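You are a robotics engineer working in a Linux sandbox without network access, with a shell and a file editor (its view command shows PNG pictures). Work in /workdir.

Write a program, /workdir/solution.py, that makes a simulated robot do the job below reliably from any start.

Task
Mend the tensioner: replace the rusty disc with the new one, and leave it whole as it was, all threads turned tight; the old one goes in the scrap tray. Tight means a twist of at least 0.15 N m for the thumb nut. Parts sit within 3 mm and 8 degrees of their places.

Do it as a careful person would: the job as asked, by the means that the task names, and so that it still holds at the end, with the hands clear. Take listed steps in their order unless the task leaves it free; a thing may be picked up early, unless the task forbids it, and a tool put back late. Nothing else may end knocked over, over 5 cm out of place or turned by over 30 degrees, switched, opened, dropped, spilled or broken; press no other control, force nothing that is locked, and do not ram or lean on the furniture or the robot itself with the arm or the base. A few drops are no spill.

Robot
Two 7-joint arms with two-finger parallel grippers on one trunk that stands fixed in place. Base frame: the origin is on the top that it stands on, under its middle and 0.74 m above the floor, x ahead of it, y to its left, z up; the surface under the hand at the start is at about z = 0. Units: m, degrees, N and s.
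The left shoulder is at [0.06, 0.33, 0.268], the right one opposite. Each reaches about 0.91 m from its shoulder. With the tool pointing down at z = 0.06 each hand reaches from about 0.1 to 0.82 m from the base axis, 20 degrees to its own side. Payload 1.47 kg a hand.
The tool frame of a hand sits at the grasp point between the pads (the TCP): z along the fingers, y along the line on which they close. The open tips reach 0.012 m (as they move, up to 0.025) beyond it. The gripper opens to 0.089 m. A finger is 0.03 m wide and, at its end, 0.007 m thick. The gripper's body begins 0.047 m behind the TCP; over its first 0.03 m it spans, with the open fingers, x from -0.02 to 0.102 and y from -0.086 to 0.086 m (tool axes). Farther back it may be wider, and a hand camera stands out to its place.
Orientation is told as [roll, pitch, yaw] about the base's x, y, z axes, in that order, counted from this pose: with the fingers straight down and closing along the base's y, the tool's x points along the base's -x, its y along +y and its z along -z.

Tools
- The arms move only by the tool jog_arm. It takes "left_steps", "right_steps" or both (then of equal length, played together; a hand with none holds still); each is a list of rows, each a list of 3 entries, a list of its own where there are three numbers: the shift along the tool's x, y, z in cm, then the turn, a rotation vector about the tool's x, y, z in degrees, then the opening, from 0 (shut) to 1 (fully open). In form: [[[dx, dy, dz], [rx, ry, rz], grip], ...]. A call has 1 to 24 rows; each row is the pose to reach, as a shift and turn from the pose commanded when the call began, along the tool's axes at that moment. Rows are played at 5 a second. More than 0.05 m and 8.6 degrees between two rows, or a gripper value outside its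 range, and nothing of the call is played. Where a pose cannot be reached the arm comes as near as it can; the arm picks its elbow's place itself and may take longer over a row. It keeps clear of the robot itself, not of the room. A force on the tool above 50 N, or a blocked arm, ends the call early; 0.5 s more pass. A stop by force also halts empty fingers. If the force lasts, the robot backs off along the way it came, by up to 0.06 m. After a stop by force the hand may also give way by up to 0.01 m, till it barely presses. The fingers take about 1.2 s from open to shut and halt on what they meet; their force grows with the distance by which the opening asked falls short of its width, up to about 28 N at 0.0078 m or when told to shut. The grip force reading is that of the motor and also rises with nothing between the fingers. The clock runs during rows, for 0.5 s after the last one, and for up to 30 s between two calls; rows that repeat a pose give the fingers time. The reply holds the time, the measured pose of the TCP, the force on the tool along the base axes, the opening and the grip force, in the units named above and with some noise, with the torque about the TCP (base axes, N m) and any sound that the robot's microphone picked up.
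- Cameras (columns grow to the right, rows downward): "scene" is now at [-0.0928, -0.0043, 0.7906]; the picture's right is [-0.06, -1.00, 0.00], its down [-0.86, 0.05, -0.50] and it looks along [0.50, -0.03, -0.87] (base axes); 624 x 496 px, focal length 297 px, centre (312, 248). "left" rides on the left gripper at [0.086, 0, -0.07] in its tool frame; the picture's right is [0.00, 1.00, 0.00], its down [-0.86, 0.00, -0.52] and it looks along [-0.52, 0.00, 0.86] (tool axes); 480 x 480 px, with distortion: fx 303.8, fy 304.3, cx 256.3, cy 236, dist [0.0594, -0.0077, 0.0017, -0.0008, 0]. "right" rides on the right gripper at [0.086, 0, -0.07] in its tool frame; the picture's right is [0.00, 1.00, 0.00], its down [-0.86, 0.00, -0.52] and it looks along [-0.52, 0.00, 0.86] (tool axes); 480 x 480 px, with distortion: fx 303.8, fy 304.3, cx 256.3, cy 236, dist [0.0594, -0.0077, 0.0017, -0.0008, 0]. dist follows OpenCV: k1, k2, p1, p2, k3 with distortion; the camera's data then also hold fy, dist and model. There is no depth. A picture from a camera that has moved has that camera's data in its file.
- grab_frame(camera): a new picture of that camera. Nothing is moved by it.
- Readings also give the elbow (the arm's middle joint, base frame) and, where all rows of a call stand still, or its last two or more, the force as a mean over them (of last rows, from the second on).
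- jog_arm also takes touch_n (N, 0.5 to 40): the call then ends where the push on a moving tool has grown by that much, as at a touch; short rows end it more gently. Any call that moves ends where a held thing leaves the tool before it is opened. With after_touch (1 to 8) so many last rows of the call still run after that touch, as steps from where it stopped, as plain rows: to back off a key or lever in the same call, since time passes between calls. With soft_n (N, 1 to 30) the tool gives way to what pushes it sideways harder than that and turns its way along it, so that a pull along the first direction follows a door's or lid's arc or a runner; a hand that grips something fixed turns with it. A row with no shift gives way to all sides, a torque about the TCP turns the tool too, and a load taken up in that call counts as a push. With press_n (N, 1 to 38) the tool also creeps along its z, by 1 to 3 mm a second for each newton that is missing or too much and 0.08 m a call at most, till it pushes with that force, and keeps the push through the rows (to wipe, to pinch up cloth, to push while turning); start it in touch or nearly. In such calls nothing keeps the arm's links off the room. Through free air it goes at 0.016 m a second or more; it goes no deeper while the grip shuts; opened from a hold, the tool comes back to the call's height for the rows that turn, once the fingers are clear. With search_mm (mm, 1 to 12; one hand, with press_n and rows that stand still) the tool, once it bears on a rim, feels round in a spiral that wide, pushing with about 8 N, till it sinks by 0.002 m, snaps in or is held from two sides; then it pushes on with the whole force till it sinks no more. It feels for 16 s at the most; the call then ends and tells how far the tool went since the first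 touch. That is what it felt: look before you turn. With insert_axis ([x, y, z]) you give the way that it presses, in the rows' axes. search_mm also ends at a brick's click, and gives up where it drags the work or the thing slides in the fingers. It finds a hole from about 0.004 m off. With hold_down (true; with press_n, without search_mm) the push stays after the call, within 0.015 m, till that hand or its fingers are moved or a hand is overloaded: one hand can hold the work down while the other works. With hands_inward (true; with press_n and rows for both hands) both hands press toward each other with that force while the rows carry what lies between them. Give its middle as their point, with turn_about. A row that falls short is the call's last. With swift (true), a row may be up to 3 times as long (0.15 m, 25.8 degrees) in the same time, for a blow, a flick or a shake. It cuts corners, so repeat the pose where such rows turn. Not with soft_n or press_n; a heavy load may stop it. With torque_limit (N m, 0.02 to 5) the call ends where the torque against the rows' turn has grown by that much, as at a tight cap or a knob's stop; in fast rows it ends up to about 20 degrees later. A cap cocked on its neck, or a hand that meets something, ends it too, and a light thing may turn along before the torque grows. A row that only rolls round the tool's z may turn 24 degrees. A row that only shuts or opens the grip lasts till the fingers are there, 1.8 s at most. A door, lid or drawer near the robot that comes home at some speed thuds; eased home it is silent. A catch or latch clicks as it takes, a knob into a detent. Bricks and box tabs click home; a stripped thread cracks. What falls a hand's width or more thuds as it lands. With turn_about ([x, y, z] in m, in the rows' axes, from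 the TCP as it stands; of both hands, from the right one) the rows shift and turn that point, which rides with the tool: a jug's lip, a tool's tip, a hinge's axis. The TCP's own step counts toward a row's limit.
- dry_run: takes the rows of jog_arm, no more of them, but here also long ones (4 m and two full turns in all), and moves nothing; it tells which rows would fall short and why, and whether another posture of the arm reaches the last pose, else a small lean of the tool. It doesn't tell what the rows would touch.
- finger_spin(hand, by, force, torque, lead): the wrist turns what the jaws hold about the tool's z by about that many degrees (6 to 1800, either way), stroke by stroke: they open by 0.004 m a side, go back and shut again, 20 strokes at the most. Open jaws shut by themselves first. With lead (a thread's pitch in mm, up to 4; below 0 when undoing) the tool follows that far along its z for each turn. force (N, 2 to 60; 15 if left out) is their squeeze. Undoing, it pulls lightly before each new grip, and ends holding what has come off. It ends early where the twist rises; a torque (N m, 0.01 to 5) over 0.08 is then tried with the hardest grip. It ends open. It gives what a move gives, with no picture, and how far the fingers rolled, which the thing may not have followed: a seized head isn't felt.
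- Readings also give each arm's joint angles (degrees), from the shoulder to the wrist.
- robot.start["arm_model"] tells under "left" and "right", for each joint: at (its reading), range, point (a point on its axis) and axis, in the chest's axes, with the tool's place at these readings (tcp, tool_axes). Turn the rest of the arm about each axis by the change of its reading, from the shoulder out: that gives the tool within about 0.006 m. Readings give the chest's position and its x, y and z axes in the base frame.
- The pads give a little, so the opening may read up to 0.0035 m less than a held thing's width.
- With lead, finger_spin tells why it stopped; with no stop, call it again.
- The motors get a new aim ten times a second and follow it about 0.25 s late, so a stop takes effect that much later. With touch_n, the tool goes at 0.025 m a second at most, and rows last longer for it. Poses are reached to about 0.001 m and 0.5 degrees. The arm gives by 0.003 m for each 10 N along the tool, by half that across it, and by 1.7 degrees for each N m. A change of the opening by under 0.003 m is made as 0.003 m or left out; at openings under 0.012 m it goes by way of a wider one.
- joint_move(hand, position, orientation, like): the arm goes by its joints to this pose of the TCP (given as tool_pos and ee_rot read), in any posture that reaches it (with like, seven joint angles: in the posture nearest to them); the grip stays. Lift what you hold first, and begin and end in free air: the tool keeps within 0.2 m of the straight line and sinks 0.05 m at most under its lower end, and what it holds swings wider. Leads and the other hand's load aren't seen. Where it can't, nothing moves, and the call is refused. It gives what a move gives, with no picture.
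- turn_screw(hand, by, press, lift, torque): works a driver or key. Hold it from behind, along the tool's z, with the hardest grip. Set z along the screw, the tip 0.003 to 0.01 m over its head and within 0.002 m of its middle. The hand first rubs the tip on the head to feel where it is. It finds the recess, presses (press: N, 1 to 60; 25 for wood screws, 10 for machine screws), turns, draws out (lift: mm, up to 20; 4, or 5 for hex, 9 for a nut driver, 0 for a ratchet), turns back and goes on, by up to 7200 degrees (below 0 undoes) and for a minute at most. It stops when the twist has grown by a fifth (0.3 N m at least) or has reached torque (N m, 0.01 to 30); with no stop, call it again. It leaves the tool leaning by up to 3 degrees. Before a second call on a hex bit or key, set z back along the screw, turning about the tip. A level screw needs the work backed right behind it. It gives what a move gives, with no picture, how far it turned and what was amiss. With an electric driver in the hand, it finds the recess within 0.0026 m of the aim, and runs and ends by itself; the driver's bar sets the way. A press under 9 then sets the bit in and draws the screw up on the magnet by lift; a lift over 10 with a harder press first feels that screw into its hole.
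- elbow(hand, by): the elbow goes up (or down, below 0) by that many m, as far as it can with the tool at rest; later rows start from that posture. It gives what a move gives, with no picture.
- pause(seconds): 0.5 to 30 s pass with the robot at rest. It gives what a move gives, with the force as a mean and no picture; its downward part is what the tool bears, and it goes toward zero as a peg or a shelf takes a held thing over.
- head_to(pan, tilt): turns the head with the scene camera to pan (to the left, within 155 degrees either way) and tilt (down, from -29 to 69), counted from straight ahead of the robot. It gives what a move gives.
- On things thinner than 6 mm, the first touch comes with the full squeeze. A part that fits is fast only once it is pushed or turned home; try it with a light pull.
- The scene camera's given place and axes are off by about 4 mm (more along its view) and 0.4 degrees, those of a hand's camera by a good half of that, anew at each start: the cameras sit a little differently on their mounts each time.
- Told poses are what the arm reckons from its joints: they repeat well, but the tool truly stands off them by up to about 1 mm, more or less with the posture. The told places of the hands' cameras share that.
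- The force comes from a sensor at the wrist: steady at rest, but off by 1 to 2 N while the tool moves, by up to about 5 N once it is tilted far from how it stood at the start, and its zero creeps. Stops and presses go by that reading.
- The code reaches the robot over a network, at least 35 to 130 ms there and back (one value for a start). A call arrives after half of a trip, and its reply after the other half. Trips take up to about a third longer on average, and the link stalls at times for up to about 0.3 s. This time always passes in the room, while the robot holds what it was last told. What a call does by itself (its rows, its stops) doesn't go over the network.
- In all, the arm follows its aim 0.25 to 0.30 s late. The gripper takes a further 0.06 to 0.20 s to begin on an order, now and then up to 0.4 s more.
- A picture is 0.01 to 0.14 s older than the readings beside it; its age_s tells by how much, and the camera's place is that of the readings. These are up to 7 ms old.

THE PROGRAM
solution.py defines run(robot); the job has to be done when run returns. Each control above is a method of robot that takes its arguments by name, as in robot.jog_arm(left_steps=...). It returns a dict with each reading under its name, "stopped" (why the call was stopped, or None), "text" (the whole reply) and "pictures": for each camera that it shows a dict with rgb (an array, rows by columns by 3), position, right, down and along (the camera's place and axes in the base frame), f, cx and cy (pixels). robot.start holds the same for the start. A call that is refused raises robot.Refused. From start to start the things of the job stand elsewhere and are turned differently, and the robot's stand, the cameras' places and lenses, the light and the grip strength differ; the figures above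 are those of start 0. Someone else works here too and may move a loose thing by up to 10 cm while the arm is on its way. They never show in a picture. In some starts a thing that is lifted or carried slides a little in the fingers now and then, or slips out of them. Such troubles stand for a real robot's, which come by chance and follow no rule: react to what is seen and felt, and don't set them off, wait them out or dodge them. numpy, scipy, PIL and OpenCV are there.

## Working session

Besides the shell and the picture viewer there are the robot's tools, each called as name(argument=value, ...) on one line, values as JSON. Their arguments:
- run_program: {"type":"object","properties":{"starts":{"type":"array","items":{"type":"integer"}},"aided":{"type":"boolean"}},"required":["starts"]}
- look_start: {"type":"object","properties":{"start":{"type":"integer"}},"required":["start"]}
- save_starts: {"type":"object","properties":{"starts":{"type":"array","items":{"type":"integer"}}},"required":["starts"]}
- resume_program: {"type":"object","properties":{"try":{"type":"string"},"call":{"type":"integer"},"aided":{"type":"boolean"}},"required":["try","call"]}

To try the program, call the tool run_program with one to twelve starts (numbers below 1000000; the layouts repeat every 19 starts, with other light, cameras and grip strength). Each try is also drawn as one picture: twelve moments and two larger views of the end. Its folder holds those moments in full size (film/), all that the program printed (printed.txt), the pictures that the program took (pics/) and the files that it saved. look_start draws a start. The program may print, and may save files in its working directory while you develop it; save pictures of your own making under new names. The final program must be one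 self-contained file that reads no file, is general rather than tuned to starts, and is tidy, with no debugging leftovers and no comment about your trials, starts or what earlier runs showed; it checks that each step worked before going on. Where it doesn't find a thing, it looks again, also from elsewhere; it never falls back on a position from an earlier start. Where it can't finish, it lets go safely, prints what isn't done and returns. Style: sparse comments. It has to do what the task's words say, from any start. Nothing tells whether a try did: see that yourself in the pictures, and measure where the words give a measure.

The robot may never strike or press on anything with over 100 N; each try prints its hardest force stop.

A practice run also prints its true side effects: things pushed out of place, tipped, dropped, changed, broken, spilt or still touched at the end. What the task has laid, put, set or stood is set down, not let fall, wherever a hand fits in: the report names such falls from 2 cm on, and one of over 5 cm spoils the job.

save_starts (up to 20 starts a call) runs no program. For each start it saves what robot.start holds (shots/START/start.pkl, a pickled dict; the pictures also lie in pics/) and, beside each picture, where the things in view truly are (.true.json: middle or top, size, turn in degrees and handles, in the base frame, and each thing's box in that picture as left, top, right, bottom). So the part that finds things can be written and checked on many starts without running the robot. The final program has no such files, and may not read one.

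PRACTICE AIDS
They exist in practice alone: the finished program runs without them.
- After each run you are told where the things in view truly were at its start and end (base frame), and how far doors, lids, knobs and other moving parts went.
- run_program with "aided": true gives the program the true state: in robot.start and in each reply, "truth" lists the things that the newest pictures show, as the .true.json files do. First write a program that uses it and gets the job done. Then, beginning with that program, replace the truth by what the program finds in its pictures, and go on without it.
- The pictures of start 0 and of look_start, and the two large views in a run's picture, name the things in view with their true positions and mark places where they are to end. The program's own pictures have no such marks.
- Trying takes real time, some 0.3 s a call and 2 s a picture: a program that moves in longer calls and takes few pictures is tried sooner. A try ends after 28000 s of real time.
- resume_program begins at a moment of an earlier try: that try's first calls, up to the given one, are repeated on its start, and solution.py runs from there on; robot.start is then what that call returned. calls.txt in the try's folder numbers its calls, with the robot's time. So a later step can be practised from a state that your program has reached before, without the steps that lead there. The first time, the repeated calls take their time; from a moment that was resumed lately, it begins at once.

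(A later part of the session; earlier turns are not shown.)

View /workdir/v/a.png

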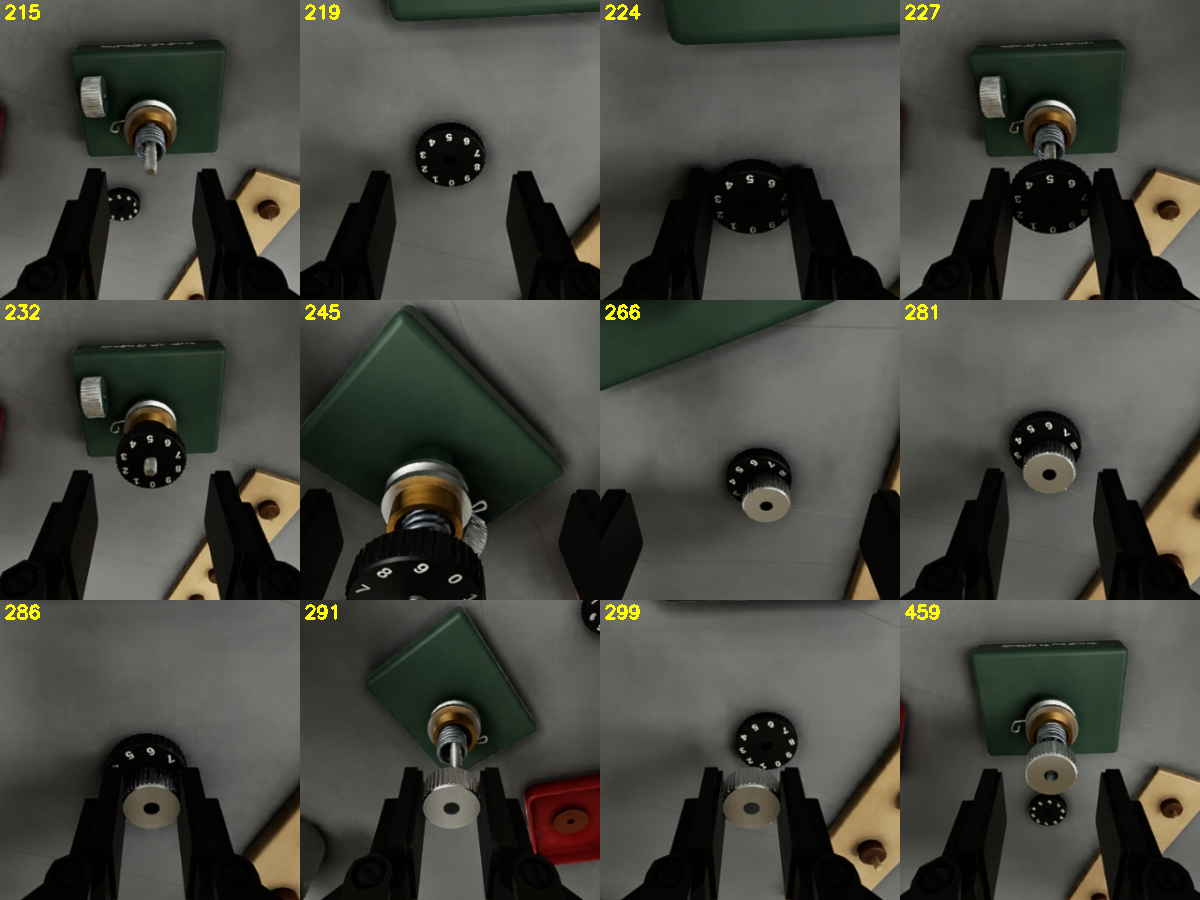

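```bash
cd /workdir && cat src/f_job.py
```

```text
WORK_YAW = 20.0
HOVER = 0.135
TIGHT = 0.24  # N m, with a margin over the 0.15 asked for
LOOKOUTS = [(0.34, 0.02, 0), (0.23, 0.05, 0), (0.30, -0.14, 0), (0.26, -0.12, 170), (0.26, 0.14, 180), (0.30, 0.20, 0)]


class Job:
    def __init__(self, robot):
        self.robot = robot
        self.arm = Arm(robot, 'left')
        self.table = Table()
        self.mount, self.white = np.zeros(6), None
        self.overview, self.dial = None, None
        self.held, self.grasp = None, np.zeros(3)  # the held part's foot in the tool frame
        self.last_seen, self.failed, self.lost = {}, [], []
        self.scrapped = self.tight = self.askew = self.upright = False

    @property
    def post(self):
        return self.table.block.xy

    # Looking

    def look(self):
        pic = self.robot.grab_frame(camera='left')['pictures']['left']
        if self.white is None:
            pixels = pic['rgb'][:260].reshape(-1, 3) + 4.0
            self.white = np.median(pixels / pixels.mean(1, keepdims=True), 0)
        return Shot(pic, self.mount, self.white, float(self.arm.read('finger_gap')))

    def stand_high(self, lookout):
        """Go up to a lookout, and set the elbow upright again if it has drifted."""
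        arm = self.arm
        self.travel(at(lookout, 0.30), max(lookout[2], arm.bearing(lookout) + 15))
        if abs(arm.read('joint angles')[2]) > 25:
            arm.swing(arm.joints_for(arm.pos, arm.yaw))

    def look_from(self, lookout):
        self.stand_high(lookout)
        return self.look()

    def survey(self):
        """Find the block, the holder and the tray from above, and chart the table."""
        table = self.table
        shots = [self.look_from(lookout) for lookout in LOOKOUTS]
        top = CUP if table.stack[-1] is SPRING else table.stack[-1]
        for slab in (table.block, table.holder, table.tray):
            found = []
            for shot in shots:
                for score, place, yaw in slab.candidates(shot, table.MIDDLE, 0.28, 3 if slab is table.block else 1):
                    if slab is table.block:
                        place, match = top.locate(shot, at(place, top.seat), 0.012)
                        score = min(score, match + 0.25)
                    found.append((score, place[:2], yaw))
            score, place, yaw = max(found, key=lambda f: f[0])
            if score < 0.55 and slab.xy is None:
                raise Trouble(f'the {slab.name} is not to be seen')
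            if score >= 0.55 and (slab.xy is None or np.linalg.norm(place - slab.xy) > 4 * MM):
                slab.place(place, yaw)
        table.chart(shots)
        self.overview = self.overview or shots
        return shots

    def calibrate(self):
        """Measure the camera's mount and the post's place from views of the nut all round."""
        low, shots, marks = self.arm.bearing(self.post), [], []
        top = NUT.seat + NUT.height
        for z, yaw in ((0.19, WORK_YAW), (0.19, low + 240), (0.125, low + 290), (0.125, low + 180), (0.125, WORK_YAW)):
            if shots:
                self.arm.turn_to(yaw)
            self.travel(at(self.post, z), yaw)
            shot = self.look()
            foot, match = NUT.locate(shot, at(self.post, NUT.seat), 0.014)
            if match < 0.3:
                raise Trouble('the nut is not where it was seen')
            hole = fit(lambda x: [(shot, *arcs([(x[2], 0, 0, 180)], at(x, top), UP, shot.eye))],
                       [*foot[:2], 3.25], [MM, MM, 0.15])
            shots.append(shot)
            marks.append(shot.project(at(hole, top)))

        def misfit(x):
            for shot in shots:
                shot.mount(x[:6])
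            off = [(shot.project(at(x[6:], top)) - mark) / 0.3 for shot, mark in zip(shots, marks)]
            return np.concatenate(off + [x[:3] / 0.003, x[3:6] / 0.005])

        result = least_squares(misfit, np.r_[np.zeros(6), self.post], x_scale=MM)
        if np.abs(result.fun[:-6]).max() > 4:
            raise Trouble('the views of the nut disagree')
        self.mount, self.table.block.xy = result.x[:6], result.x[6:]
        for shot in self.overview:
            shot.mount(self.mount)

    def over_post(self, yaw=WORK_YAW):
        """Bring the hand over the post, wherever the block now stands, and look at it."""
        for _ in range(4):
            self.travel(at(self.post, HOVER), self.arm.within_turn(yaw, self.post))
            shot = self.look()
            xy, match = find_post(shot, self.post, 0.008)
            shift = np.linalg.norm(xy - self.post)
            if match < 0.62:
                self.survey()
            elif shift > 2 * MM:
                self.table.block.xy = xy
            else:
                self.table.block.xy = xy if shift > MM else (self.post + xy) / 2
                return shot
        raise Trouble('the post is not to be seen')

    def on_post(self, part):
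        """The height of a part's foot on the post, or None if it is not there, and the picture."""
        for yaw in (WORK_YAW, WORK_YAW + 70):
            shot = self.over_post(yaw)
            feet = np.array([at(self.post + (dx, dy), z) for z in np.arange(part.seat - 2 * MM, POST_TOP + MM, 0.4 * MM)
                             for dx in (-0.4 * MM, 0, 0.4 * MM) for dy in (-0.6 * MM, 0, 0.6 * MM)])
            if part is SPRING:
                return (part.seat if spring_in_cup(shot, at(self.post, CUP.seat)) else None), shot
            scores = part.score(shot, feet)
            if scores.max() > 0.42:
                return feet[np.argmax(scores), 2], shot
        return None, shot

    def check_post(self, part):
        """Enter a part in the stack if it is seen on the post."""
        z, shot = self.on_post(part)
        if z is not None:
            self.table.stack.append(part)
            self.askew = z > part.seat + 4 * MM
            if part is CUP and spring_in_cup(shot, at(self.post, z)):
                self.table.stack.append(SPRING)
                self.table.loose.pop(SPRING, None)

    def examine(self, part, xy):
        """Look at a place from four sides; returns whether the part lies there."""
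        shots, table = [], self.table
        for yaw in self.arm.bearing(xy) + np.array([35, 125, 215, 305]):
            stand = xy[:2] + 0.02 * attitude(yaw)[:2, 0]
            for z in np.maximum((0.06, 0.12, 0.2), self.headroom(stand, yaw)):
                if self.can_stand(at(stand, z), yaw):
                    self.travel(at(stand, z), yaw, floor=0.03)
                    shots.append(self.look())
                    break
        for other in () if len(shots) < 2 else (part, SPRING) if part is CUP else (part,):
            match, middle, axis = other.pose(shots, xy, table.floor)
            if match < (0.52 if other is SPRING else 0.44) or table.taken(other, middle, axis):
                break
            table.loose[other] = (middle, axis)
        return part in table.loose

    def seek(self, part):
        """Find out where and how a part lies, first near where it was last seen."""
        table = self.table
        near = table.loose.pop(part)[0] if part in table.loose else self.last_seen.get(part, self.post)
        self.arm.fingers(OPEN)
        if not self.examine(part, near):
            places = table.suspects(part, near, list(zip(self.overview, self.survey())))
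            places = [table.holder.xy] * (part is NEW) + places
            if not any(self.examine(part, xy) for xy in places):
                self.last_seen[part] = near
                self.lost.append(part)
                raise Trouble(f'the {part.name} is not to be found')
        self.last_seen[part] = table.loose[part][0]

    def refind(self, part, shot, half):
        """Check on a part that stands upright."""
        middle = self.table.loose.pop(part)[0]
        foot, match = part.locate(shot, middle - UP * part.height / 2, half)
        self.last_seen[part] = middle
        if match > 0.5:
            self.table.loose[part] = (foot + UP * part.height / 2, UP)
        return match > 0.5

    def in_hand(self, shot):
        """Where the held part's foot seems to be in the tool frame, taken at its known depth."""
        pos, rot = self.arm.measured()
        foot, match = self.held.locate(shot, pos + rot @ self.grasp, 6 * MM, -rot[:, 2], self.held.held)
        return rot.T @ (foot - pos), match

    # Moving

    def headroom(self, xy, yaw, lean=0.0):
        """The lowest safe height of the TCP over a place."""
        if self.table.wall is None:
            return 0.25
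        points = hand_points(float(self.arm.read('finger_gap')))
        if self.held:
            points = np.vstack([points, self.grasp,
                                arcs([(self.held.radius / MM, 0, 0, 180)], self.grasp, -UP, np.ones(3))[0]])
        return 0.008 - self.table.room(at(xy, 0) + points @ attitude(yaw, lean).T, 0.012, [self.held])

    def travel(self, pos, yaw, lean=0.0, floor=0.11):
        """Go to pos, keeping the fingertips above floor on the way and the hand over what stands there."""
        arm = self.arm
        start, end = np.r_[arm.pos, arm.yaw, arm.lean], np.r_[pos, yaw, lean]
        if np.linalg.norm(pos[:2] - arm.pos[:2]) < 4 * MM and np.abs(end - start)[3:].max() < 3:
            if np.linalg.norm(pos - arm.pos) > 0.3 * MM:
                arm.move(pos, yaw, lean)
            return
        states = np.linspace(start, end, len(arm.line(pos, yaw, lean, step=0.015 if self.held else 0.03)) + 1)
        # A part is carried no higher than it has to be.
        need = np.maximum(np.full(len(states), states[:, 2].min()) if self.held else states[:, 2], floor + 0.025)
        need[[0, -1]] = np.maximum(need[[0, -1]], states[[0, -1], 2])
        need = np.maximum(need, [self.headroom(s[:2], *s[3:]) for s in states])
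        need = np.maximum(need, np.maximum(np.r_[need[1:], 0], np.r_[0, need[:-1]]) - 0.006)
        states[:, 2] = np.minimum(np.maximum.accumulate(need), np.maximum.accumulate(need[::-1])[::-1])
        path, last = [], arm.pos
        for state in [*states, end]:
            n = max(int(np.ceil(np.linalg.norm(state[:3] - last) / (0.02 if self.held else 0.04))), 1)
            path += [(last + (state[:3] - last) * (i + 1) / n, attitude(*state[3:])) for i in range(n)]
            last = state[:3]
        arm.follow(path)

    def lean_over(self, pos, yaw, lean):
        """Stand at a lean just over pos, coming upright from above."""
        self.travel(at(pos, max(self.headroom(pos, yaw), pos[2] + 0.04)), yaw, floor=0.04)
        self.travel(pos + 0.04 * UP, yaw, lean, floor=0.04)

    def straighten(self):
        arm = self.arm
        self.travel(at(arm.pos, max(self.headroom(arm.pos, arm.yaw), arm.pos[2], 0.07)), arm.yaw, floor=0.04)

    def best_yaw(self, part, pos, gap):
        """The hand's turn, nearest the usual one, that leaves it room at pos, and by what margin."""
        low = self.arm.bearing(pos)
        yaws = sorted((y for y in WORK_YAW + np.arange(-90, 340, 10) if low + 20 < y < low + 335),
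                      key=lambda y: abs(y - WORK_YAW) + 1000 * self.tried(part, y, 0))
        for margin in (0.012, 0.007, 0.003):
            rooms = self.table.room(np.array([pos + hand_points(gap) @ attitude(y).T for y in yaws]), margin, [part])
            for yaw in np.array(yaws)[rooms > -MM][:12]:
                if self.arm.reaches(pos, yaw, 0):
                    return yaw, margin
        return yaws[np.argmax(rooms)], 0.0

    def tried(self, part, yaw, lean):
        return sum(p is part and abs(y - yaw) < 35 and abs(a - lean) < 15 for p, y, a in self.failed)

    def misses(self, part):
        return sum(p is part for p, _, _ in self.failed)

    def can_stand(self, pos, yaw, lean=0.0):
        """Whether the arm takes this pose with the elbow up, and wrist and forearm clear of what stands there."""
        arm, wrist = self.arm, pos - 0.25 * attitude(yaw, lean)[:, 2]
        forearm = wrist + np.outer(np.arange(0, 0.21, 0.03), at(unit(arm.shoulder - wrist[:2]), 0.6))
        return (self.table.room(forearm, 0.06) > 0.105 and arm.joints_for(pos, yaw, lean) is not None
                and arm.reaches(pos, yaw, lean))

    # Taking and leaving parts

    def close_on(self, part, target, width):
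        """Lower the open fingers round a part till the TCP is at target, and grip."""
        arm, target = self.arm, target - UP * 0.5 * MM * min(self.misses(part), 2)
        self.failed.append((part, arm.yaw, arm.lean))
        if arm.feel(target + 2.4 * MM * UP, step=4 * MM) or arm.feel(target, step=MM):
            if arm.pos[2] > target[2] + 2 * MM:
                raise Trouble(f'the fingers met something beside the {part.name}')
            arm.move(at(target, arm.pos[2] + 0.7 * MM))
        arm.grip(width)
        self.failed.pop()

    def take(self, part, foot, tips):
        """Grip an upright part from above, with the fingertips at a height."""
        self.close_on(part, at(foot, tips + reach(2 * part.radius)), 2 * part.radius)
        pos, rot = self.arm.measured()
        self.held, self.grasp, self.upright = part, rot.T @ (foot - pos) * (1, 0, 1), True

    def lift(self, middle):
        """Raise the part just taken at middle, first out from under the discs on the post."""
        arm, away = self.arm, at(middle[:2] - self.post, 0)
        overlap = LOWER.radius + self.held.radius + 3 * MM - np.linalg.norm(away)
        if overlap > 0:
            arm.move(arm.pos + 2 * MM * UP)
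            arm.move(arm.pos + overlap * unit(away), step=4 * MM)
        arm.move(arm.pos + 0.02 * UP, step=0.008)

    def release(self):
        arm = self.arm
        arm.fingers(float(arm.read('finger_gap')) + 0.012)
        self.held = None

    def unscrew(self, foot):
        arm = self.arm
        start = arm.bearing(self.post) + 40
        arm.turn_to(start)
        self.take(NUT, foot, foot[2] + NUT.tips)
        risen = foot[2] - NUT.seat
        for _ in range(18):
            if arm.roll(-270, -0.75 * PITCH):
                raise Trouble('the nut would not turn')
            risen += 0.75 * PITCH
            here = at(self.post, arm.pos[2])
            if risen > 4.5 * MM:
                if not arm.feel(here + 4 * MM * UP, force=4, step=2 * MM):
                    arm.move(at(self.post, HOVER))
                    arm.turn_to(WORK_YAW)
                    return
                arm.move(here)
            arm.fingers(2 * NUT.radius + 0.008)
            arm.turn_to(start)
            arm.grip(2 * NUT.radius)
        raise Trouble('the nut does not come off')

    def take_off(self, part):
        arm, stack = self.arm, self.table.stack
        arm.fingers(2 * part.radius + 0.014)
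        z, shot = self.on_post(part)
        self.last_seen[part] = self.post
        if z is not None:
            foot = at(self.post, z if z > part.seat + 2.5 * MM else part.seat)
            if part is RING and self.dial is None:
                self.dial = dial(shot, part.locate(shot, foot, 1.5 * MM)[0])
< truncated lines 312-350 >
...     raise Trouble('there is no bare place on the table')

    def find_tray(self):
        tray = self.table.tray
        for _ in range(4):
            self.travel(at(tray.xy, HOVER), WORK_YAW, floor=0.035)
            shot = self.look()
            match, xy, yaw = tray.candidates(shot, tray.xy, 0.02)[0]
            if match > 0.6 and np.linalg.norm(xy - tray.xy) < 0.018:
                tray.place(xy, yaw)
                return shot
            self.survey()
        raise Trouble('the tray is not to be seen')

    def scrap(self):
        tray = self.table.tray
        for doubtful in (True, False):
            spot = at(tray.xy, 4 * MM)
            pos = spot + UP * self.grasp[2]
            self.travel(pos + 0.025 * UP, self.best_yaw(OLD, pos, 0.044)[0], floor=0.03)
            if not doubtful or tray.agreement(self.look()) > 0.84:
                break
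            self.find_tray()
        self.scrapped = self.set_down(spot)

    def turning_place(self, part, hold):
        """A bare place and a turn of the hand at which it can set a part down leaning."""
        points = hand_points(hold.width + 0.012)
        for margin in (0.025, 0.01):
            for spot in self.table.spots(0.07, self.arm.shoulder)[::2]:
                for turn in (90, 270, 60, 120, 240, 300, 30, 330, 150, 210):
                    yaw = self.arm.bearing(spot) + turn
                    rot = attitude(yaw, hold.end_lean)
                    pos = at(spot - rot @ hold.local, hold.low)
                    if (self.table.room(pos + points @ rot.T, margin) > -MM and not self.tried(part, yaw, hold.end_lean)
                            and spot[0] > 0.2 and self.can_stand(pos, yaw, hold.end_lean)):
                        return spot, pos, yaw
        raise Trouble(f'there is no room to turn the {part.name}')

    def rehandle(self, part):
        """Take a part as it lies and set it down in a free place, upright or nearer so."""
        arm, table = self.arm, self.table
        options = sorted(holds(table, part, arm), key=lambda h: h.cost + 0.8 * self.tried(part, h.yaw, h.lean))
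        hold = next((h for h in options[:150] if self.can_stand(h.pos, h.yaw, h.lean)), None)
        if hold is None:
            self.lost.append(part)
            raise Trouble(f'the {part.name} lies where the hand cannot take it')
        arm.fingers(hold.width + 0.012)
        self.lean_over(hold.pos, hold.yaw, hold.lean)
        self.close_on(part, hold.pos, hold.width)
        self.held, self.grasp, self.upright = part, hold.local + UP * part.radius, False
        axis = arm.rot.T @ table.lying(part)[1]
        self.lift(table.loose.pop(part)[0])
        self.straighten()
        spot, pos, yaw = self.turning_place(part, hold)
        self.failed.append((part, yaw, hold.end_lean))
        self.lean_over(pos, yaw, hold.end_lean)
        self.lower(pos)
        self.failed.pop()
        self.release()
        self.last_seen[part] = spot
        if part is NUT:
            table.nut_axis = arm.rot @ axis
        arm.move(arm.pos + 0.04 * UP)
        self.straighten()

    def approach(self, part):
        """Stand over a part if it is upright with room round it; returns its foot, the tips' height and a picture."""
        table, gap = self.table, 2 * part.radius + 0.014
        while part in table.loose and table.lying(part)[1][2] > 0.995:
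            foot = table.loose[part][0] - UP * part.height / 2
            tips = max(foot[2] + part.tips, table.floor(foot) + 0.3 * MM)
            yaw, margin = self.best_yaw(part, at(foot, tips + reach(gap)), gap)
            if not margin:
                break
            self.arm.fingers(gap)
            self.travel(at(foot, max(foot[2] + part.height, 0.026) + 0.032), yaw)
            shot = self.look()
            if self.refind(part, shot, 0.015) and np.linalg.norm((table.loose[part][0] - foot)[:2]) < 3 * MM:
                return at(table.loose[part][0], foot[2]), tips, shot
        return None

    def pick_up(self, part):
        """Returns the hand's turn at which to fit the part, or None if it had to be set down anew first."""
        arm, table = self.arm, self.table
        ready = self.approach(part)
        if not ready:
            self.seek(part)
            ready = self.approach(part)
        if not ready:
            if part not in table.loose:
                self.seek(part)
            self.rehandle(part)
            return None
        foot, tips, shot = ready
        yaw = arm.yaw + dial_turn(shot, foot, self.dial) if part is RING and self.dial is not None else WORK_YAW
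        arm.move(at(foot, arm.pos[2]))
        self.take(part, foot, tips)
        del table.loose[part]
        seen, match = self.in_hand(self.look())
        self.grasp = seen if match > 0.35 else self.grasp
        self.lift(foot)
        if match > 0.35 or part is OLD or self.misses(part) > 1:
            return yaw
        self.failed.append((part, arm.yaw, 0))
        self.straighten()
        self.park()
        return None

    def foot(self):
        pos, rot = self.arm.measured()
        return pos + rot @ self.grasp

    def aim(self, view, yaw):
        """Look at the post and the held part with the hand at one turn, and bring them together at another."""
        seen, match = self.in_hand(self.over_post(view))
        if match > 0.3:
            # A part that has slid down the fingers seems shifted along the tool's x.
            slide = seen[0] - self.grasp[0]
            self.grasp = seen if slide < 0.8 * MM else self.grasp + slide * UP
        self.arm.turn_to(yaw)
        self.arm.move(at(self.post, POST_TOP + 3 * MM), point=self.grasp, step=0.01)

    def put_on(self, part, yaw):
        arm = self.arm
        yaw = arm.bearing(self.post) + 310 if part is NUT else arm.within_turn(yaw, self.post)
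        self.travel(at(self.post, HOVER), WORK_YAW, floor=0.035)
        for view in (yaw, WORK_YAW, yaw):
            self.aim(view, yaw)
            if self.slide_on(part):
                break
            arm.move(at(arm.pos, HOVER), step=0.01)
        else:
            raise Trouble(f'the {part.name} does not go on the post')
        if part is NUT and not self.start_thread():
            arm.move(at(arm.pos, HOVER), step=0.01)
            raise Trouble('the nut does not take the thread')
        self.release()
        if part is NUT:
            self.table.stack.append(NUT)
            return self.run_down()
        arm.move(at(arm.pos, HOVER))
        self.last_seen[part] = self.post
        self.check_post(part)

    def slide_on(self, part):
        """Lower the held part over the post's tip and on till it bears; returns whether the post is in it."""
        arm, entered = self.arm, POST_TOP - 4 * MM
        end, enough = (entered - 4 * MM, entered + 2 * MM) if part is NUT else (part.seat - 2 * MM, part.seat + 6 * MM)
        for force in (2.0, 3.0):
            way = arm.line(at(self.post, min(entered, self.foot()[2])), step=1.6 * MM, point=self.grasp)
            way += [(way[-1][0] - UP * d, arm.rot) for d in np.linspace(0, min(entered, self.foot()[2]) - end, 13)[1:]]
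            arm.play(way, touch_n=force)
            if self.foot()[2] < enough:
                return True
        arm.press(6, search_mm=3)
        return self.foot()[2] < POST_TOP - 1.5 * MM

    def start_thread(self):
        """Turn the nut on the post till a light pull no longer lifts it."""
        arm = self.arm
        start, self.table.nut_axis = arm.yaw, UP
        for attempt in range(3):
            if attempt:
                arm.feel(arm.pos - 6 * MM * UP, step=1.5 * MM)
                arm.fingers(2 * NUT.radius + 0.008)
                arm.turn_to(start)
                arm.grip(2 * NUT.radius)
            if self.foot()[2] < NUT.seat + 3.3 * MM:  # upside down, it slides past the thread
                self.table.nut_axis = -UP
                break
            arm.follow(arm.line(at(self.post, self.foot()[2] - 1.2 * PITCH), start - 270, point=self.grasp))
            here = arm.pos
            if arm.feel(here + 3 * MM * UP, force=3, step=1.5 * MM):
                arm.move(here)
                return True
        return False

    def run_down(self):
        """Screw the nut home, stroke by stroke; the open fingers are round it."""
        arm = self.arm
        start, z, wanted = arm.bearing(self.post) + 310, arm.pos[2] + 1.5 * MM, TIGHT
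        for _ in range(14):
            arm.turn_to(start)
            arm.move(at(self.post, z), start, 0)
            idle = arm.read('torque')[2]
            arm.grip(2 * NUT.radius)
            if arm.roll(270, 0.75 * PITCH, rate=12, torque_limit=0.09) or arm.read('torque')[2] - idle > 0.07:
                self.tight = self.twist(idle) > wanted
                wanted = max(wanted - 0.025, TIGHT - 0.05)
            z = max(z - (start - arm.yaw) / 360 * PITCH, NUT.seat + NUT.tips + reach(2 * NUT.radius) + 2.5 * MM)
            arm.fingers(2 * NUT.radius + 0.008)
            if self.tight:
                break
        if wanted == TIGHT:  # it spins freely
            self.askew, self.table.nut_axis = True, -UP
        arm.fingers(0.04)
        arm.move(at(arm.pos, HOVER))
        arm.turn_to(WORK_YAW)

    def twist(self, idle):
        """Turn the nut on by small steps till it is tight; returns the greatest twist felt."""
        arm, peak = self.arm, 0.0
        for i in range(12):
            if arm.yaw < arm.bearing(arm.pos) + 16:
                break
            arm.roll(4)
            torque = arm.read('torque')[2] - idle
            peak = max(peak, torque)
            if peak > TIGHT or torque < peak - 0.06 or (i > 2 and peak < 0.06):
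                break
        return peak

    def check_nut(self):
        """Returns whether the nut is home and tight; if not, sees to it that it will be."""
        z, _ = self.on_post(NUT)
        if z is None:
            self.table.stack.pop()
            self.last_seen[NUT] = self.post
        elif z > NUT.seat + 3 * MM:
            self.askew = True
        elif not self.tight:
            self.arm.fingers(2 * NUT.radius + 0.012)
            self.arm.feel(at(self.post, z + NUT.tips + reach(2 * NUT.radius) + MM))
            self.run_down()
        else:
            return True
        return False

    def check_scrap(self):
        """Returns whether the rusty disc lies in the tray."""
        shot = self.find_tray()
        self.table.loose[OLD] = (at(self.last_seen[OLD], 4 * MM + OLD.height / 2), UP)
        self.scrapped = self.refind(OLD, shot, 0.025) and self.table.in_tray(OLD)
        return self.scrapped

    # The job

    def prepare(self):
        Arm(self.robot, 'right').swing([0, -22, 0, 76, 0, 104, -140])
        self.arm.swing(self.arm.joints_for(at(LOOKOUTS[0], 0.30), 0))
        self.survey()
        self.calibrate()
        self.table.loose[NEW] = (at(self.table.holder.xy, 0.016 + NEW.height / 2), UP)

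    def step(self):
        """Do the next thing that is due; returns True when all is done."""
        fitted = self.table.stack[1:]
        if not self.mount.any():
            self.prepare()
        elif abs(self.arm.read('joint angles')[2]) > 40:
            self.stand_high(LOOKOUTS[0])
        elif self.askew or fitted != MENDED[:len(fitted)]:
            part = CUP if fitted[-1] is SPRING else fitted[-1]
            self.take_off(part)
            self.scrap() if part is OLD else self.park()
        elif not self.scrapped and self.lost.count(OLD) < 2 and self.misses(OLD) < 6:
            if self.pick_up(OLD) is not None:
                self.scrap()
        elif len(fitted) < len(MENDED):
            yaw = self.pick_up(MENDED[len(fitted)])
            if yaw is not None:
                self.put_on(MENDED[len(fitted)], yaw)
        else:
            return self.check_nut() and (not self.scrapped or self.check_scrap())
        return False

    def regroup(self):
        """Leave what is held where it is safe, and bring the empty hand up."""
        arm, part, table = self.arm, self.held, self.table
        foot = self.foot()
        by_post = part is not None and np.linalg.norm(foot[:2] - self.post) < 0.02
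        if part:
            self.last_seen[part] = foot
        if part is CUP:
            self.last_seen[SPRING] = foot
        if part and arm.width and not (by_post and foot[2] < POST_TOP - MM):
            if foot[2] > table.floor(foot) + 0.02:
                self.straighten()
                return self.park()
            arm.feel(arm.pos - 0.03 * UP, step=2 * MM)
        arm.fingers(max(float(arm.read('finger_gap')), 2 * part.radius if part else 0) + 0.012)
        self.held = None
        try:
            arm.move(at(arm.pos, max(arm.pos[2] + 0.02, HOVER)))
        except Trouble:  # hemmed in by the other arm
            arm.move(arm.pos + at(0.06 * unit(arm.shoulder - arm.pos[:2]), 0))
        self.straighten()
        if by_post and part not in table.stack:
            self.check_post(part)
        if part and part not in table.stack and part not in table.loose:
            self.seek(part)
            self.scrapped |= part is OLD and foot[2] < 0.045 and table.in_tray(OLD)

    def work(self):
        troubles, muddled = [], False
        for _ in range(40):
            try:
                if muddled:
                    self.regroup()
                muddled = False
                if self.step():
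                    break
            except (Trouble, self.robot.Refused) as trouble:
                troubles, muddled = troubles + [str(trouble)], True
                if len(troubles) > 12 or any(self.lost.count(part) > 2 for part in MENDED):
                    break
        return troubles

    def withdraw(self):
        """Let go and stand clear, by the plainest way if the usual one fails."""
        arm, troubles = self.arm, (Trouble, self.robot.Refused)
        with suppress(*troubles):
            if self.held or arm.width:
                self.regroup()
            if self.overview:
                self.stand_high(LOOKOUTS[0])
            return
        with suppress(*troubles):
            if self.held:
                arm.feel(arm.pos - 0.3 * UP, step=4 * MM)
        with suppress(*troubles):
            self.release()
            arm.play(arm.line(arm.pos + 0.1 * UP))

    def undone(self):
        fitted = self.table.stack[1:]
        wrong = [] if self.scrapped else ['the rusty disc is not in the scrap tray']
        wrong += [f'the {part.name} is not fitted' for part in MENDED if part not in fitted]
        wrong += ['the rusty disc is still on the post'] * (OLD in fitted)
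        wrong += [f'the {part.name} is not down in its place' for part in fitted[-1:] if self.askew]
        return wrong + ([] if self.tight else ['the thumb nut has not been tightened'])


def run(robot):
    job = Job(robot)
    troubles = job.work()
    job.withdraw()
    if job.undone():
        print('Not done:', '; '.join(job.undone()) + '.', *[f'Last trouble: {why}.' for why in troubles[-1:]])
```

```bash
cd /workdir && cat src/e_holds.py src/d_table.py
```

```text
Hold = namedtuple('Hold', 'cost pos yaw lean width local end_lean low')
LEANS = np.arange(-44, 67, 11)


def upset(part, tilt, end):
    """The cost of letting a part go at a tilt of end, by how it would come to rest."""
    end = abs((end + 180) % 360 - 180)
    if part in (SPRING, OLD):
        end = min(end, 180 - end)
    tipping = np.degrees(np.arctan2(2 * part.radius, part.height))
    if end <= tipping - 10:
        return end / tipping
    return 1.5 + abs(end - 85) / 50 if end < 93 and abs(tilt) > 120 and not part.dome else np.inf


def holds(table, part, arm):
    """Ways to take a part as it lies and to set it down more upright, the best first.

    The hand takes it at one lean and leaves it at another. local is the part's middle in the tool frame,
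    low the height of the TCP at which either the part or a fingertip then meets the table.
    """
    middle, axis = table.lying(part)
    azimuth = np.degrees(np.arctan2(axis[1], axis[0]))
    yaws = np.arange(0, 360, 20) if abs(axis[2]) > 0.98 else azimuth + np.array([0, 180])
    grips = [(yaw, 2 * part.radius) for yaw in yaws]
    if abs(axis[2]) < 0.3:
        grips += [(azimuth + turn, part.height) for turn in (90, 270)]
    offset, depth = (v.ravel() for v in np.meshgrid([0, -4, 4, -8, 8, -11, 11, -13, 13], [9, 6, 4, 2.5, 1.5, 0.5]))
    ground, found = max(middle[2] - part.depth(axis) - MM, 0), []
    for yaw, width in grips:
        yaw = arm.within_turn(yaw, middle)
        own = turned(-yaw) @ axis
        tilt = np.degrees(np.arctan2(own[0], own[2]))
        points = np.vstack([hand_points(width + 0.012), hand_points(width)[:20]])
        local = np.stack([offset * MM, 0 * offset, reach(width) - depth * MM], -1)
        for lean in LEANS:
            rot = attitude(yaw, lean)
            pos = middle - local @ rot.T
            hand = pos[:, None] + points @ rot.T
            cramped = np.select([table.room(hand, *how) > 0.2 * MM for how in (
                (6 * MM, [part]), (3 * MM, [part]), (0.0, [part], ground), (-4 * MM, [part], ground))],
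                [0, 0.3, 5, 10], np.inf) + np.where(hand[..., 2].min(1) > 0.2 * MM, 0, np.inf)
            bite = depth + part.height / MM / 2 * abs(axis @ rot[:, 2])
            cost = cramped + (8 - bite).clip(0) ** 2 / 30 + (np.abs(offset) - 6).clip(0) ** 2 / 60 + (lean / 110) ** 2
            for end_lean in LEANS:
                rest = upset(part, tilt, tilt + end_lean - lean) if width != part.height else np.inf
                rest = min(rest, 6.0) if end_lean == lean else rest
                end = attitude(0, end_lean)
                under = part.depth(end @ rot.T @ axis) - local @ end[2]
                low = np.maximum(under, -(points @ end[2]).min())
                total = cost + rest + (low - under) / 0.02 + (end_lean / 110) ** 2
                i = np.argmin(total)
                if total[i] < np.inf:
                    found.append(Hold(total[i], pos[i], yaw, lean, width, local[i], end_lean, low[i]))
    return sorted(found, key=lambda hold: hold.cost)
class Table:
    """What stands where, as far as it has been seen."""

    CELL, MIDDLE, HALF = 2 * MM, (0.33, 0.03), 0.36

    def __init__(self):
        self.block = Slab('tensioner block', 100, 80, 25, green)
        self.holder = Slab('disc holder', 70, 70, 8, blue)
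        self.tray = Slab('scrap tray', 100, 80, 18, red)
        self.stack = [LOWER, OLD, CUP, SPRING, RING, NUT]
        self.loose = {}  # part: (middle, axis)
        self.nut_axis = UP
        self.cells = grid(self.MIDDLE, self.HALF, self.CELL, 0)
        self.shape = (int(round(np.sqrt(len(self.cells)))),) * 2
        self.free = self.clear = self.wall = None

    def lying(self, part):
        """A loose part's middle and axis. The nut threads one way up only, but both its ends look alike."""
        middle, axis = self.loose[part]
        return middle, -axis if part is NUT and axis @ self.nut_axis < 0 else axis

    def in_tray(self, part):
        middle = self.loose[part][0]
        return bool(self.tray.outside(middle) < -0.012 and middle[2] < 0.012)

    def lookup(self, image, points):
        return sample(image, (np.asarray(points)[..., :2] - self.cells[0, :2]) / self.CELL)

    def distance(self, mask):
        return cv2.distanceTransform(mask.reshape(self.shape).astype(np.uint8), cv2.DIST_L2, 5) * self.CELL

    def chart(self, shots):
        """Map the bare table and, the first time, the things that are no part of the job."""
        seen = np.any([shot.sees(self.cells) for shot in shots], 0)
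        bare = np.any([shot.sees(self.cells) & bare_table(shot, self.cells) for shot in shots], 0)
        _, labels, stats, _ = cv2.connectedComponentsWithStats((self.distance(bare) > 0.012).astype(np.uint8))
        wide = (labels > 0) & (stats[labels, cv2.CC_STAT_AREA] > 1000)
        bare = (self.distance(~wide) < 0.013).ravel()
        self.free = self.distance(bare)
        if self.clear is None:
            ours = np.any([slab.outside(self.cells) < 0.03 for slab in (self.block, self.holder, self.tray)], 0)
            other = seen & ~bare & ~ours
            self.clear = self.distance(~other)
            # The leaflet is the one wide thing beyond the block; it leans back.
            beyond = other & (self.cells[:, 0] > self.block.xy[0] + 0.05) & (np.abs(self.cells[:, 1] - 0.05) < 0.2)
            rows = beyond.reshape(self.shape).sum(0)
            front = self.cells[np.argmax(rows > 60), 0] if rows.max() > 60 else np.inf
            self.wall = front

    def floor(self, points):
        """Height of the flat surface that a part would rest on."""
        inside = [slab.outside(points) < 0 for slab in (self.block, self.holder, self.tray)]
        return np.select(inside, [self.block.height, self.holder.height, 4 * MM], 0.0)

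    def height(self, points, margin, skip=(), unknown=0.026):
        """An upper bound on the height of whatever stands within margin of the points."""
        xy = points[..., :2]
        other = self.lookup(self.clear, points) < margin + MM
        inside = np.abs(xy - self.MIDDLE).max(-1) < self.HALF - 0.01
        levels = [unknown * (other & inside), 1.7 * (xy[..., 0] + margin - self.wall).clip(0, 0.16)]
        levels += [slab.height * (slab.outside(xy) < margin) for slab in (self.block, self.holder)]
        edge = self.tray.outside(xy)
        levels.append(np.where(edge > -0.008 - margin, self.tray.height, 4 * MM) * (edge < margin))
        columns = [(self.block.xy, 7 * MM, POST_TOP), (self.holder.xy, 9 * MM, 0.016), (self.holder.xy, 2 * MM, 0.025)]
        columns += [(self.block.xy, part.radius, part.seat + part.height) for part in self.stack if part not in skip]
        for part, (middle, axis) in self.loose.items():
            if part not in skip:
                columns.append((middle[:2], part.radius + 3 * MM * (abs(axis[2]) < 0.9),
                                middle[2] + part.depth(axis) + 0.014 * (part is CUP)))
        levels += [top * (np.linalg.norm(xy - place, axis=-1) < radius + margin) for place, radius, top in columns]
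        return np.max(levels, 0)

    def room(self, points, *how):
        return (points[..., 2] - self.height(points, *how)).min(-1)

    def taken(self, part, middle, axis):
        """Whether a part that seems to lie there is only the block's edge, another part, or the spring in its cup."""
        ends = middle + np.outer((-0.4, 0.4), axis) * part.height
        if part is SPRING and (self.floor(ends) > ends[:, 2] + 2 * MM).any():
            return True
        for other, (place, its_axis) in self.loose.items():
            if other is CUP and part is SPRING:
                apart = max(np.linalg.norm(np.cross(its_axis, middle - place)) / 0.005,
                            np.linalg.norm(middle - place) / 0.016)
            else:
                apart = np.linalg.norm((middle - place)[:2]) / (other.radius + part.radius - 2 * MM)
            if apart < 1 and (part is SPRING or part.paint is other.paint):
                return True
        return False

    def spots(self, space, shoulder):
        """Bare places, first those near the block, far from the arms' feet and with that much space round them."""
        cells = self.cells[::7]
        free = np.min([self.lookup(self.free, cells)]
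                      + [slab.outside(cells) for slab in (self.block, self.holder, self.tray)]
                      + [np.linalg.norm((cells - middle)[:, :2], axis=1) - part.radius
                         for part, (middle, _) in self.loose.items()], 0)
        own, other = (np.linalg.norm(cells[:, :2] - shoulder * (1, side), axis=1) for side in (1, -1))
        reachable = (cells[:, 0] > 0.17) & (own > 0.22) & (other > 0.24)
        cost = (np.linalg.norm(cells[:, :2] - self.block.xy, axis=1) + 6 * (space - free).clip(0)
                + 3 * (0.29 - np.minimum(own, other)).clip(0))
        return [cells[i] for i in np.argsort(cost) if reachable[i] and free[i] > 0.024][:900:4]

    def suspects(self, part, near, pairs):
        """Places where pairs of pictures, from the start and from now, differ as the part would make them."""
        cells = self.cells + UP * (self.floor(self.cells) + 5 * MM)[:, None]
        known = [(at(self.block.xy, z), 0.021) for z in np.arange(0.05, 0.101, 0.01)]
        known.append((at(self.holder.xy, 0.018), 0.018))
        known += [(middle, other.radius + 8 * MM) for other, (middle, _) in self.loose.items() if other is not part]
        total, count = np.zeros(len(cells)), np.full(len(cells), 0.3)
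        for before, now in pairs:
            old, new = (np.log(sample(cv2.GaussianBlur(shot.rgb, (0, 0), 1.0), shot.project(cells)) + 25)
                        for shot in (before, now))
            seen = before.sees(cells) & now.sees(cells)
            old = (old + np.median((new - old)[seen], 0)).reshape(*self.shape, 3).astype(np.float32)
            low, high = (f(old, np.ones((2, 2))).reshape(-1, 3) for f in (cv2.erode, cv2.dilate))
            change = np.maximum(np.maximum(low - new, new - high).max(1) - 0.03, 0)
            rays = unit(cells - now.eye)
            for place, radius in known:
                seen &= np.linalg.norm(np.cross(rays, place - now.eye), axis=1) > radius
            total += seen * np.minimum(change, 0.25) * (0.3 + part.paint(*now.colour(cells)))
            count += seen
        image = (total / count).reshape(self.shape)
        blobs = (cv2.GaussianBlur(image, (0, 0), 3.5) - 0.7 * cv2.GaussianBlur(image, (0, 0), 9)).ravel()
        blobs /= 1 + (np.linalg.norm(cells[:, :2] - near[:2], axis=1) / 0.15) ** 2
        places = []
        while len(places) < 6 and blobs.max() > 0.001:
            places.append(cells[np.argmax(blobs), :2])
            blobs[np.linalg.norm(cells[:, :2] - places[-1], axis=1) < 0.025] = 0
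        return places
```

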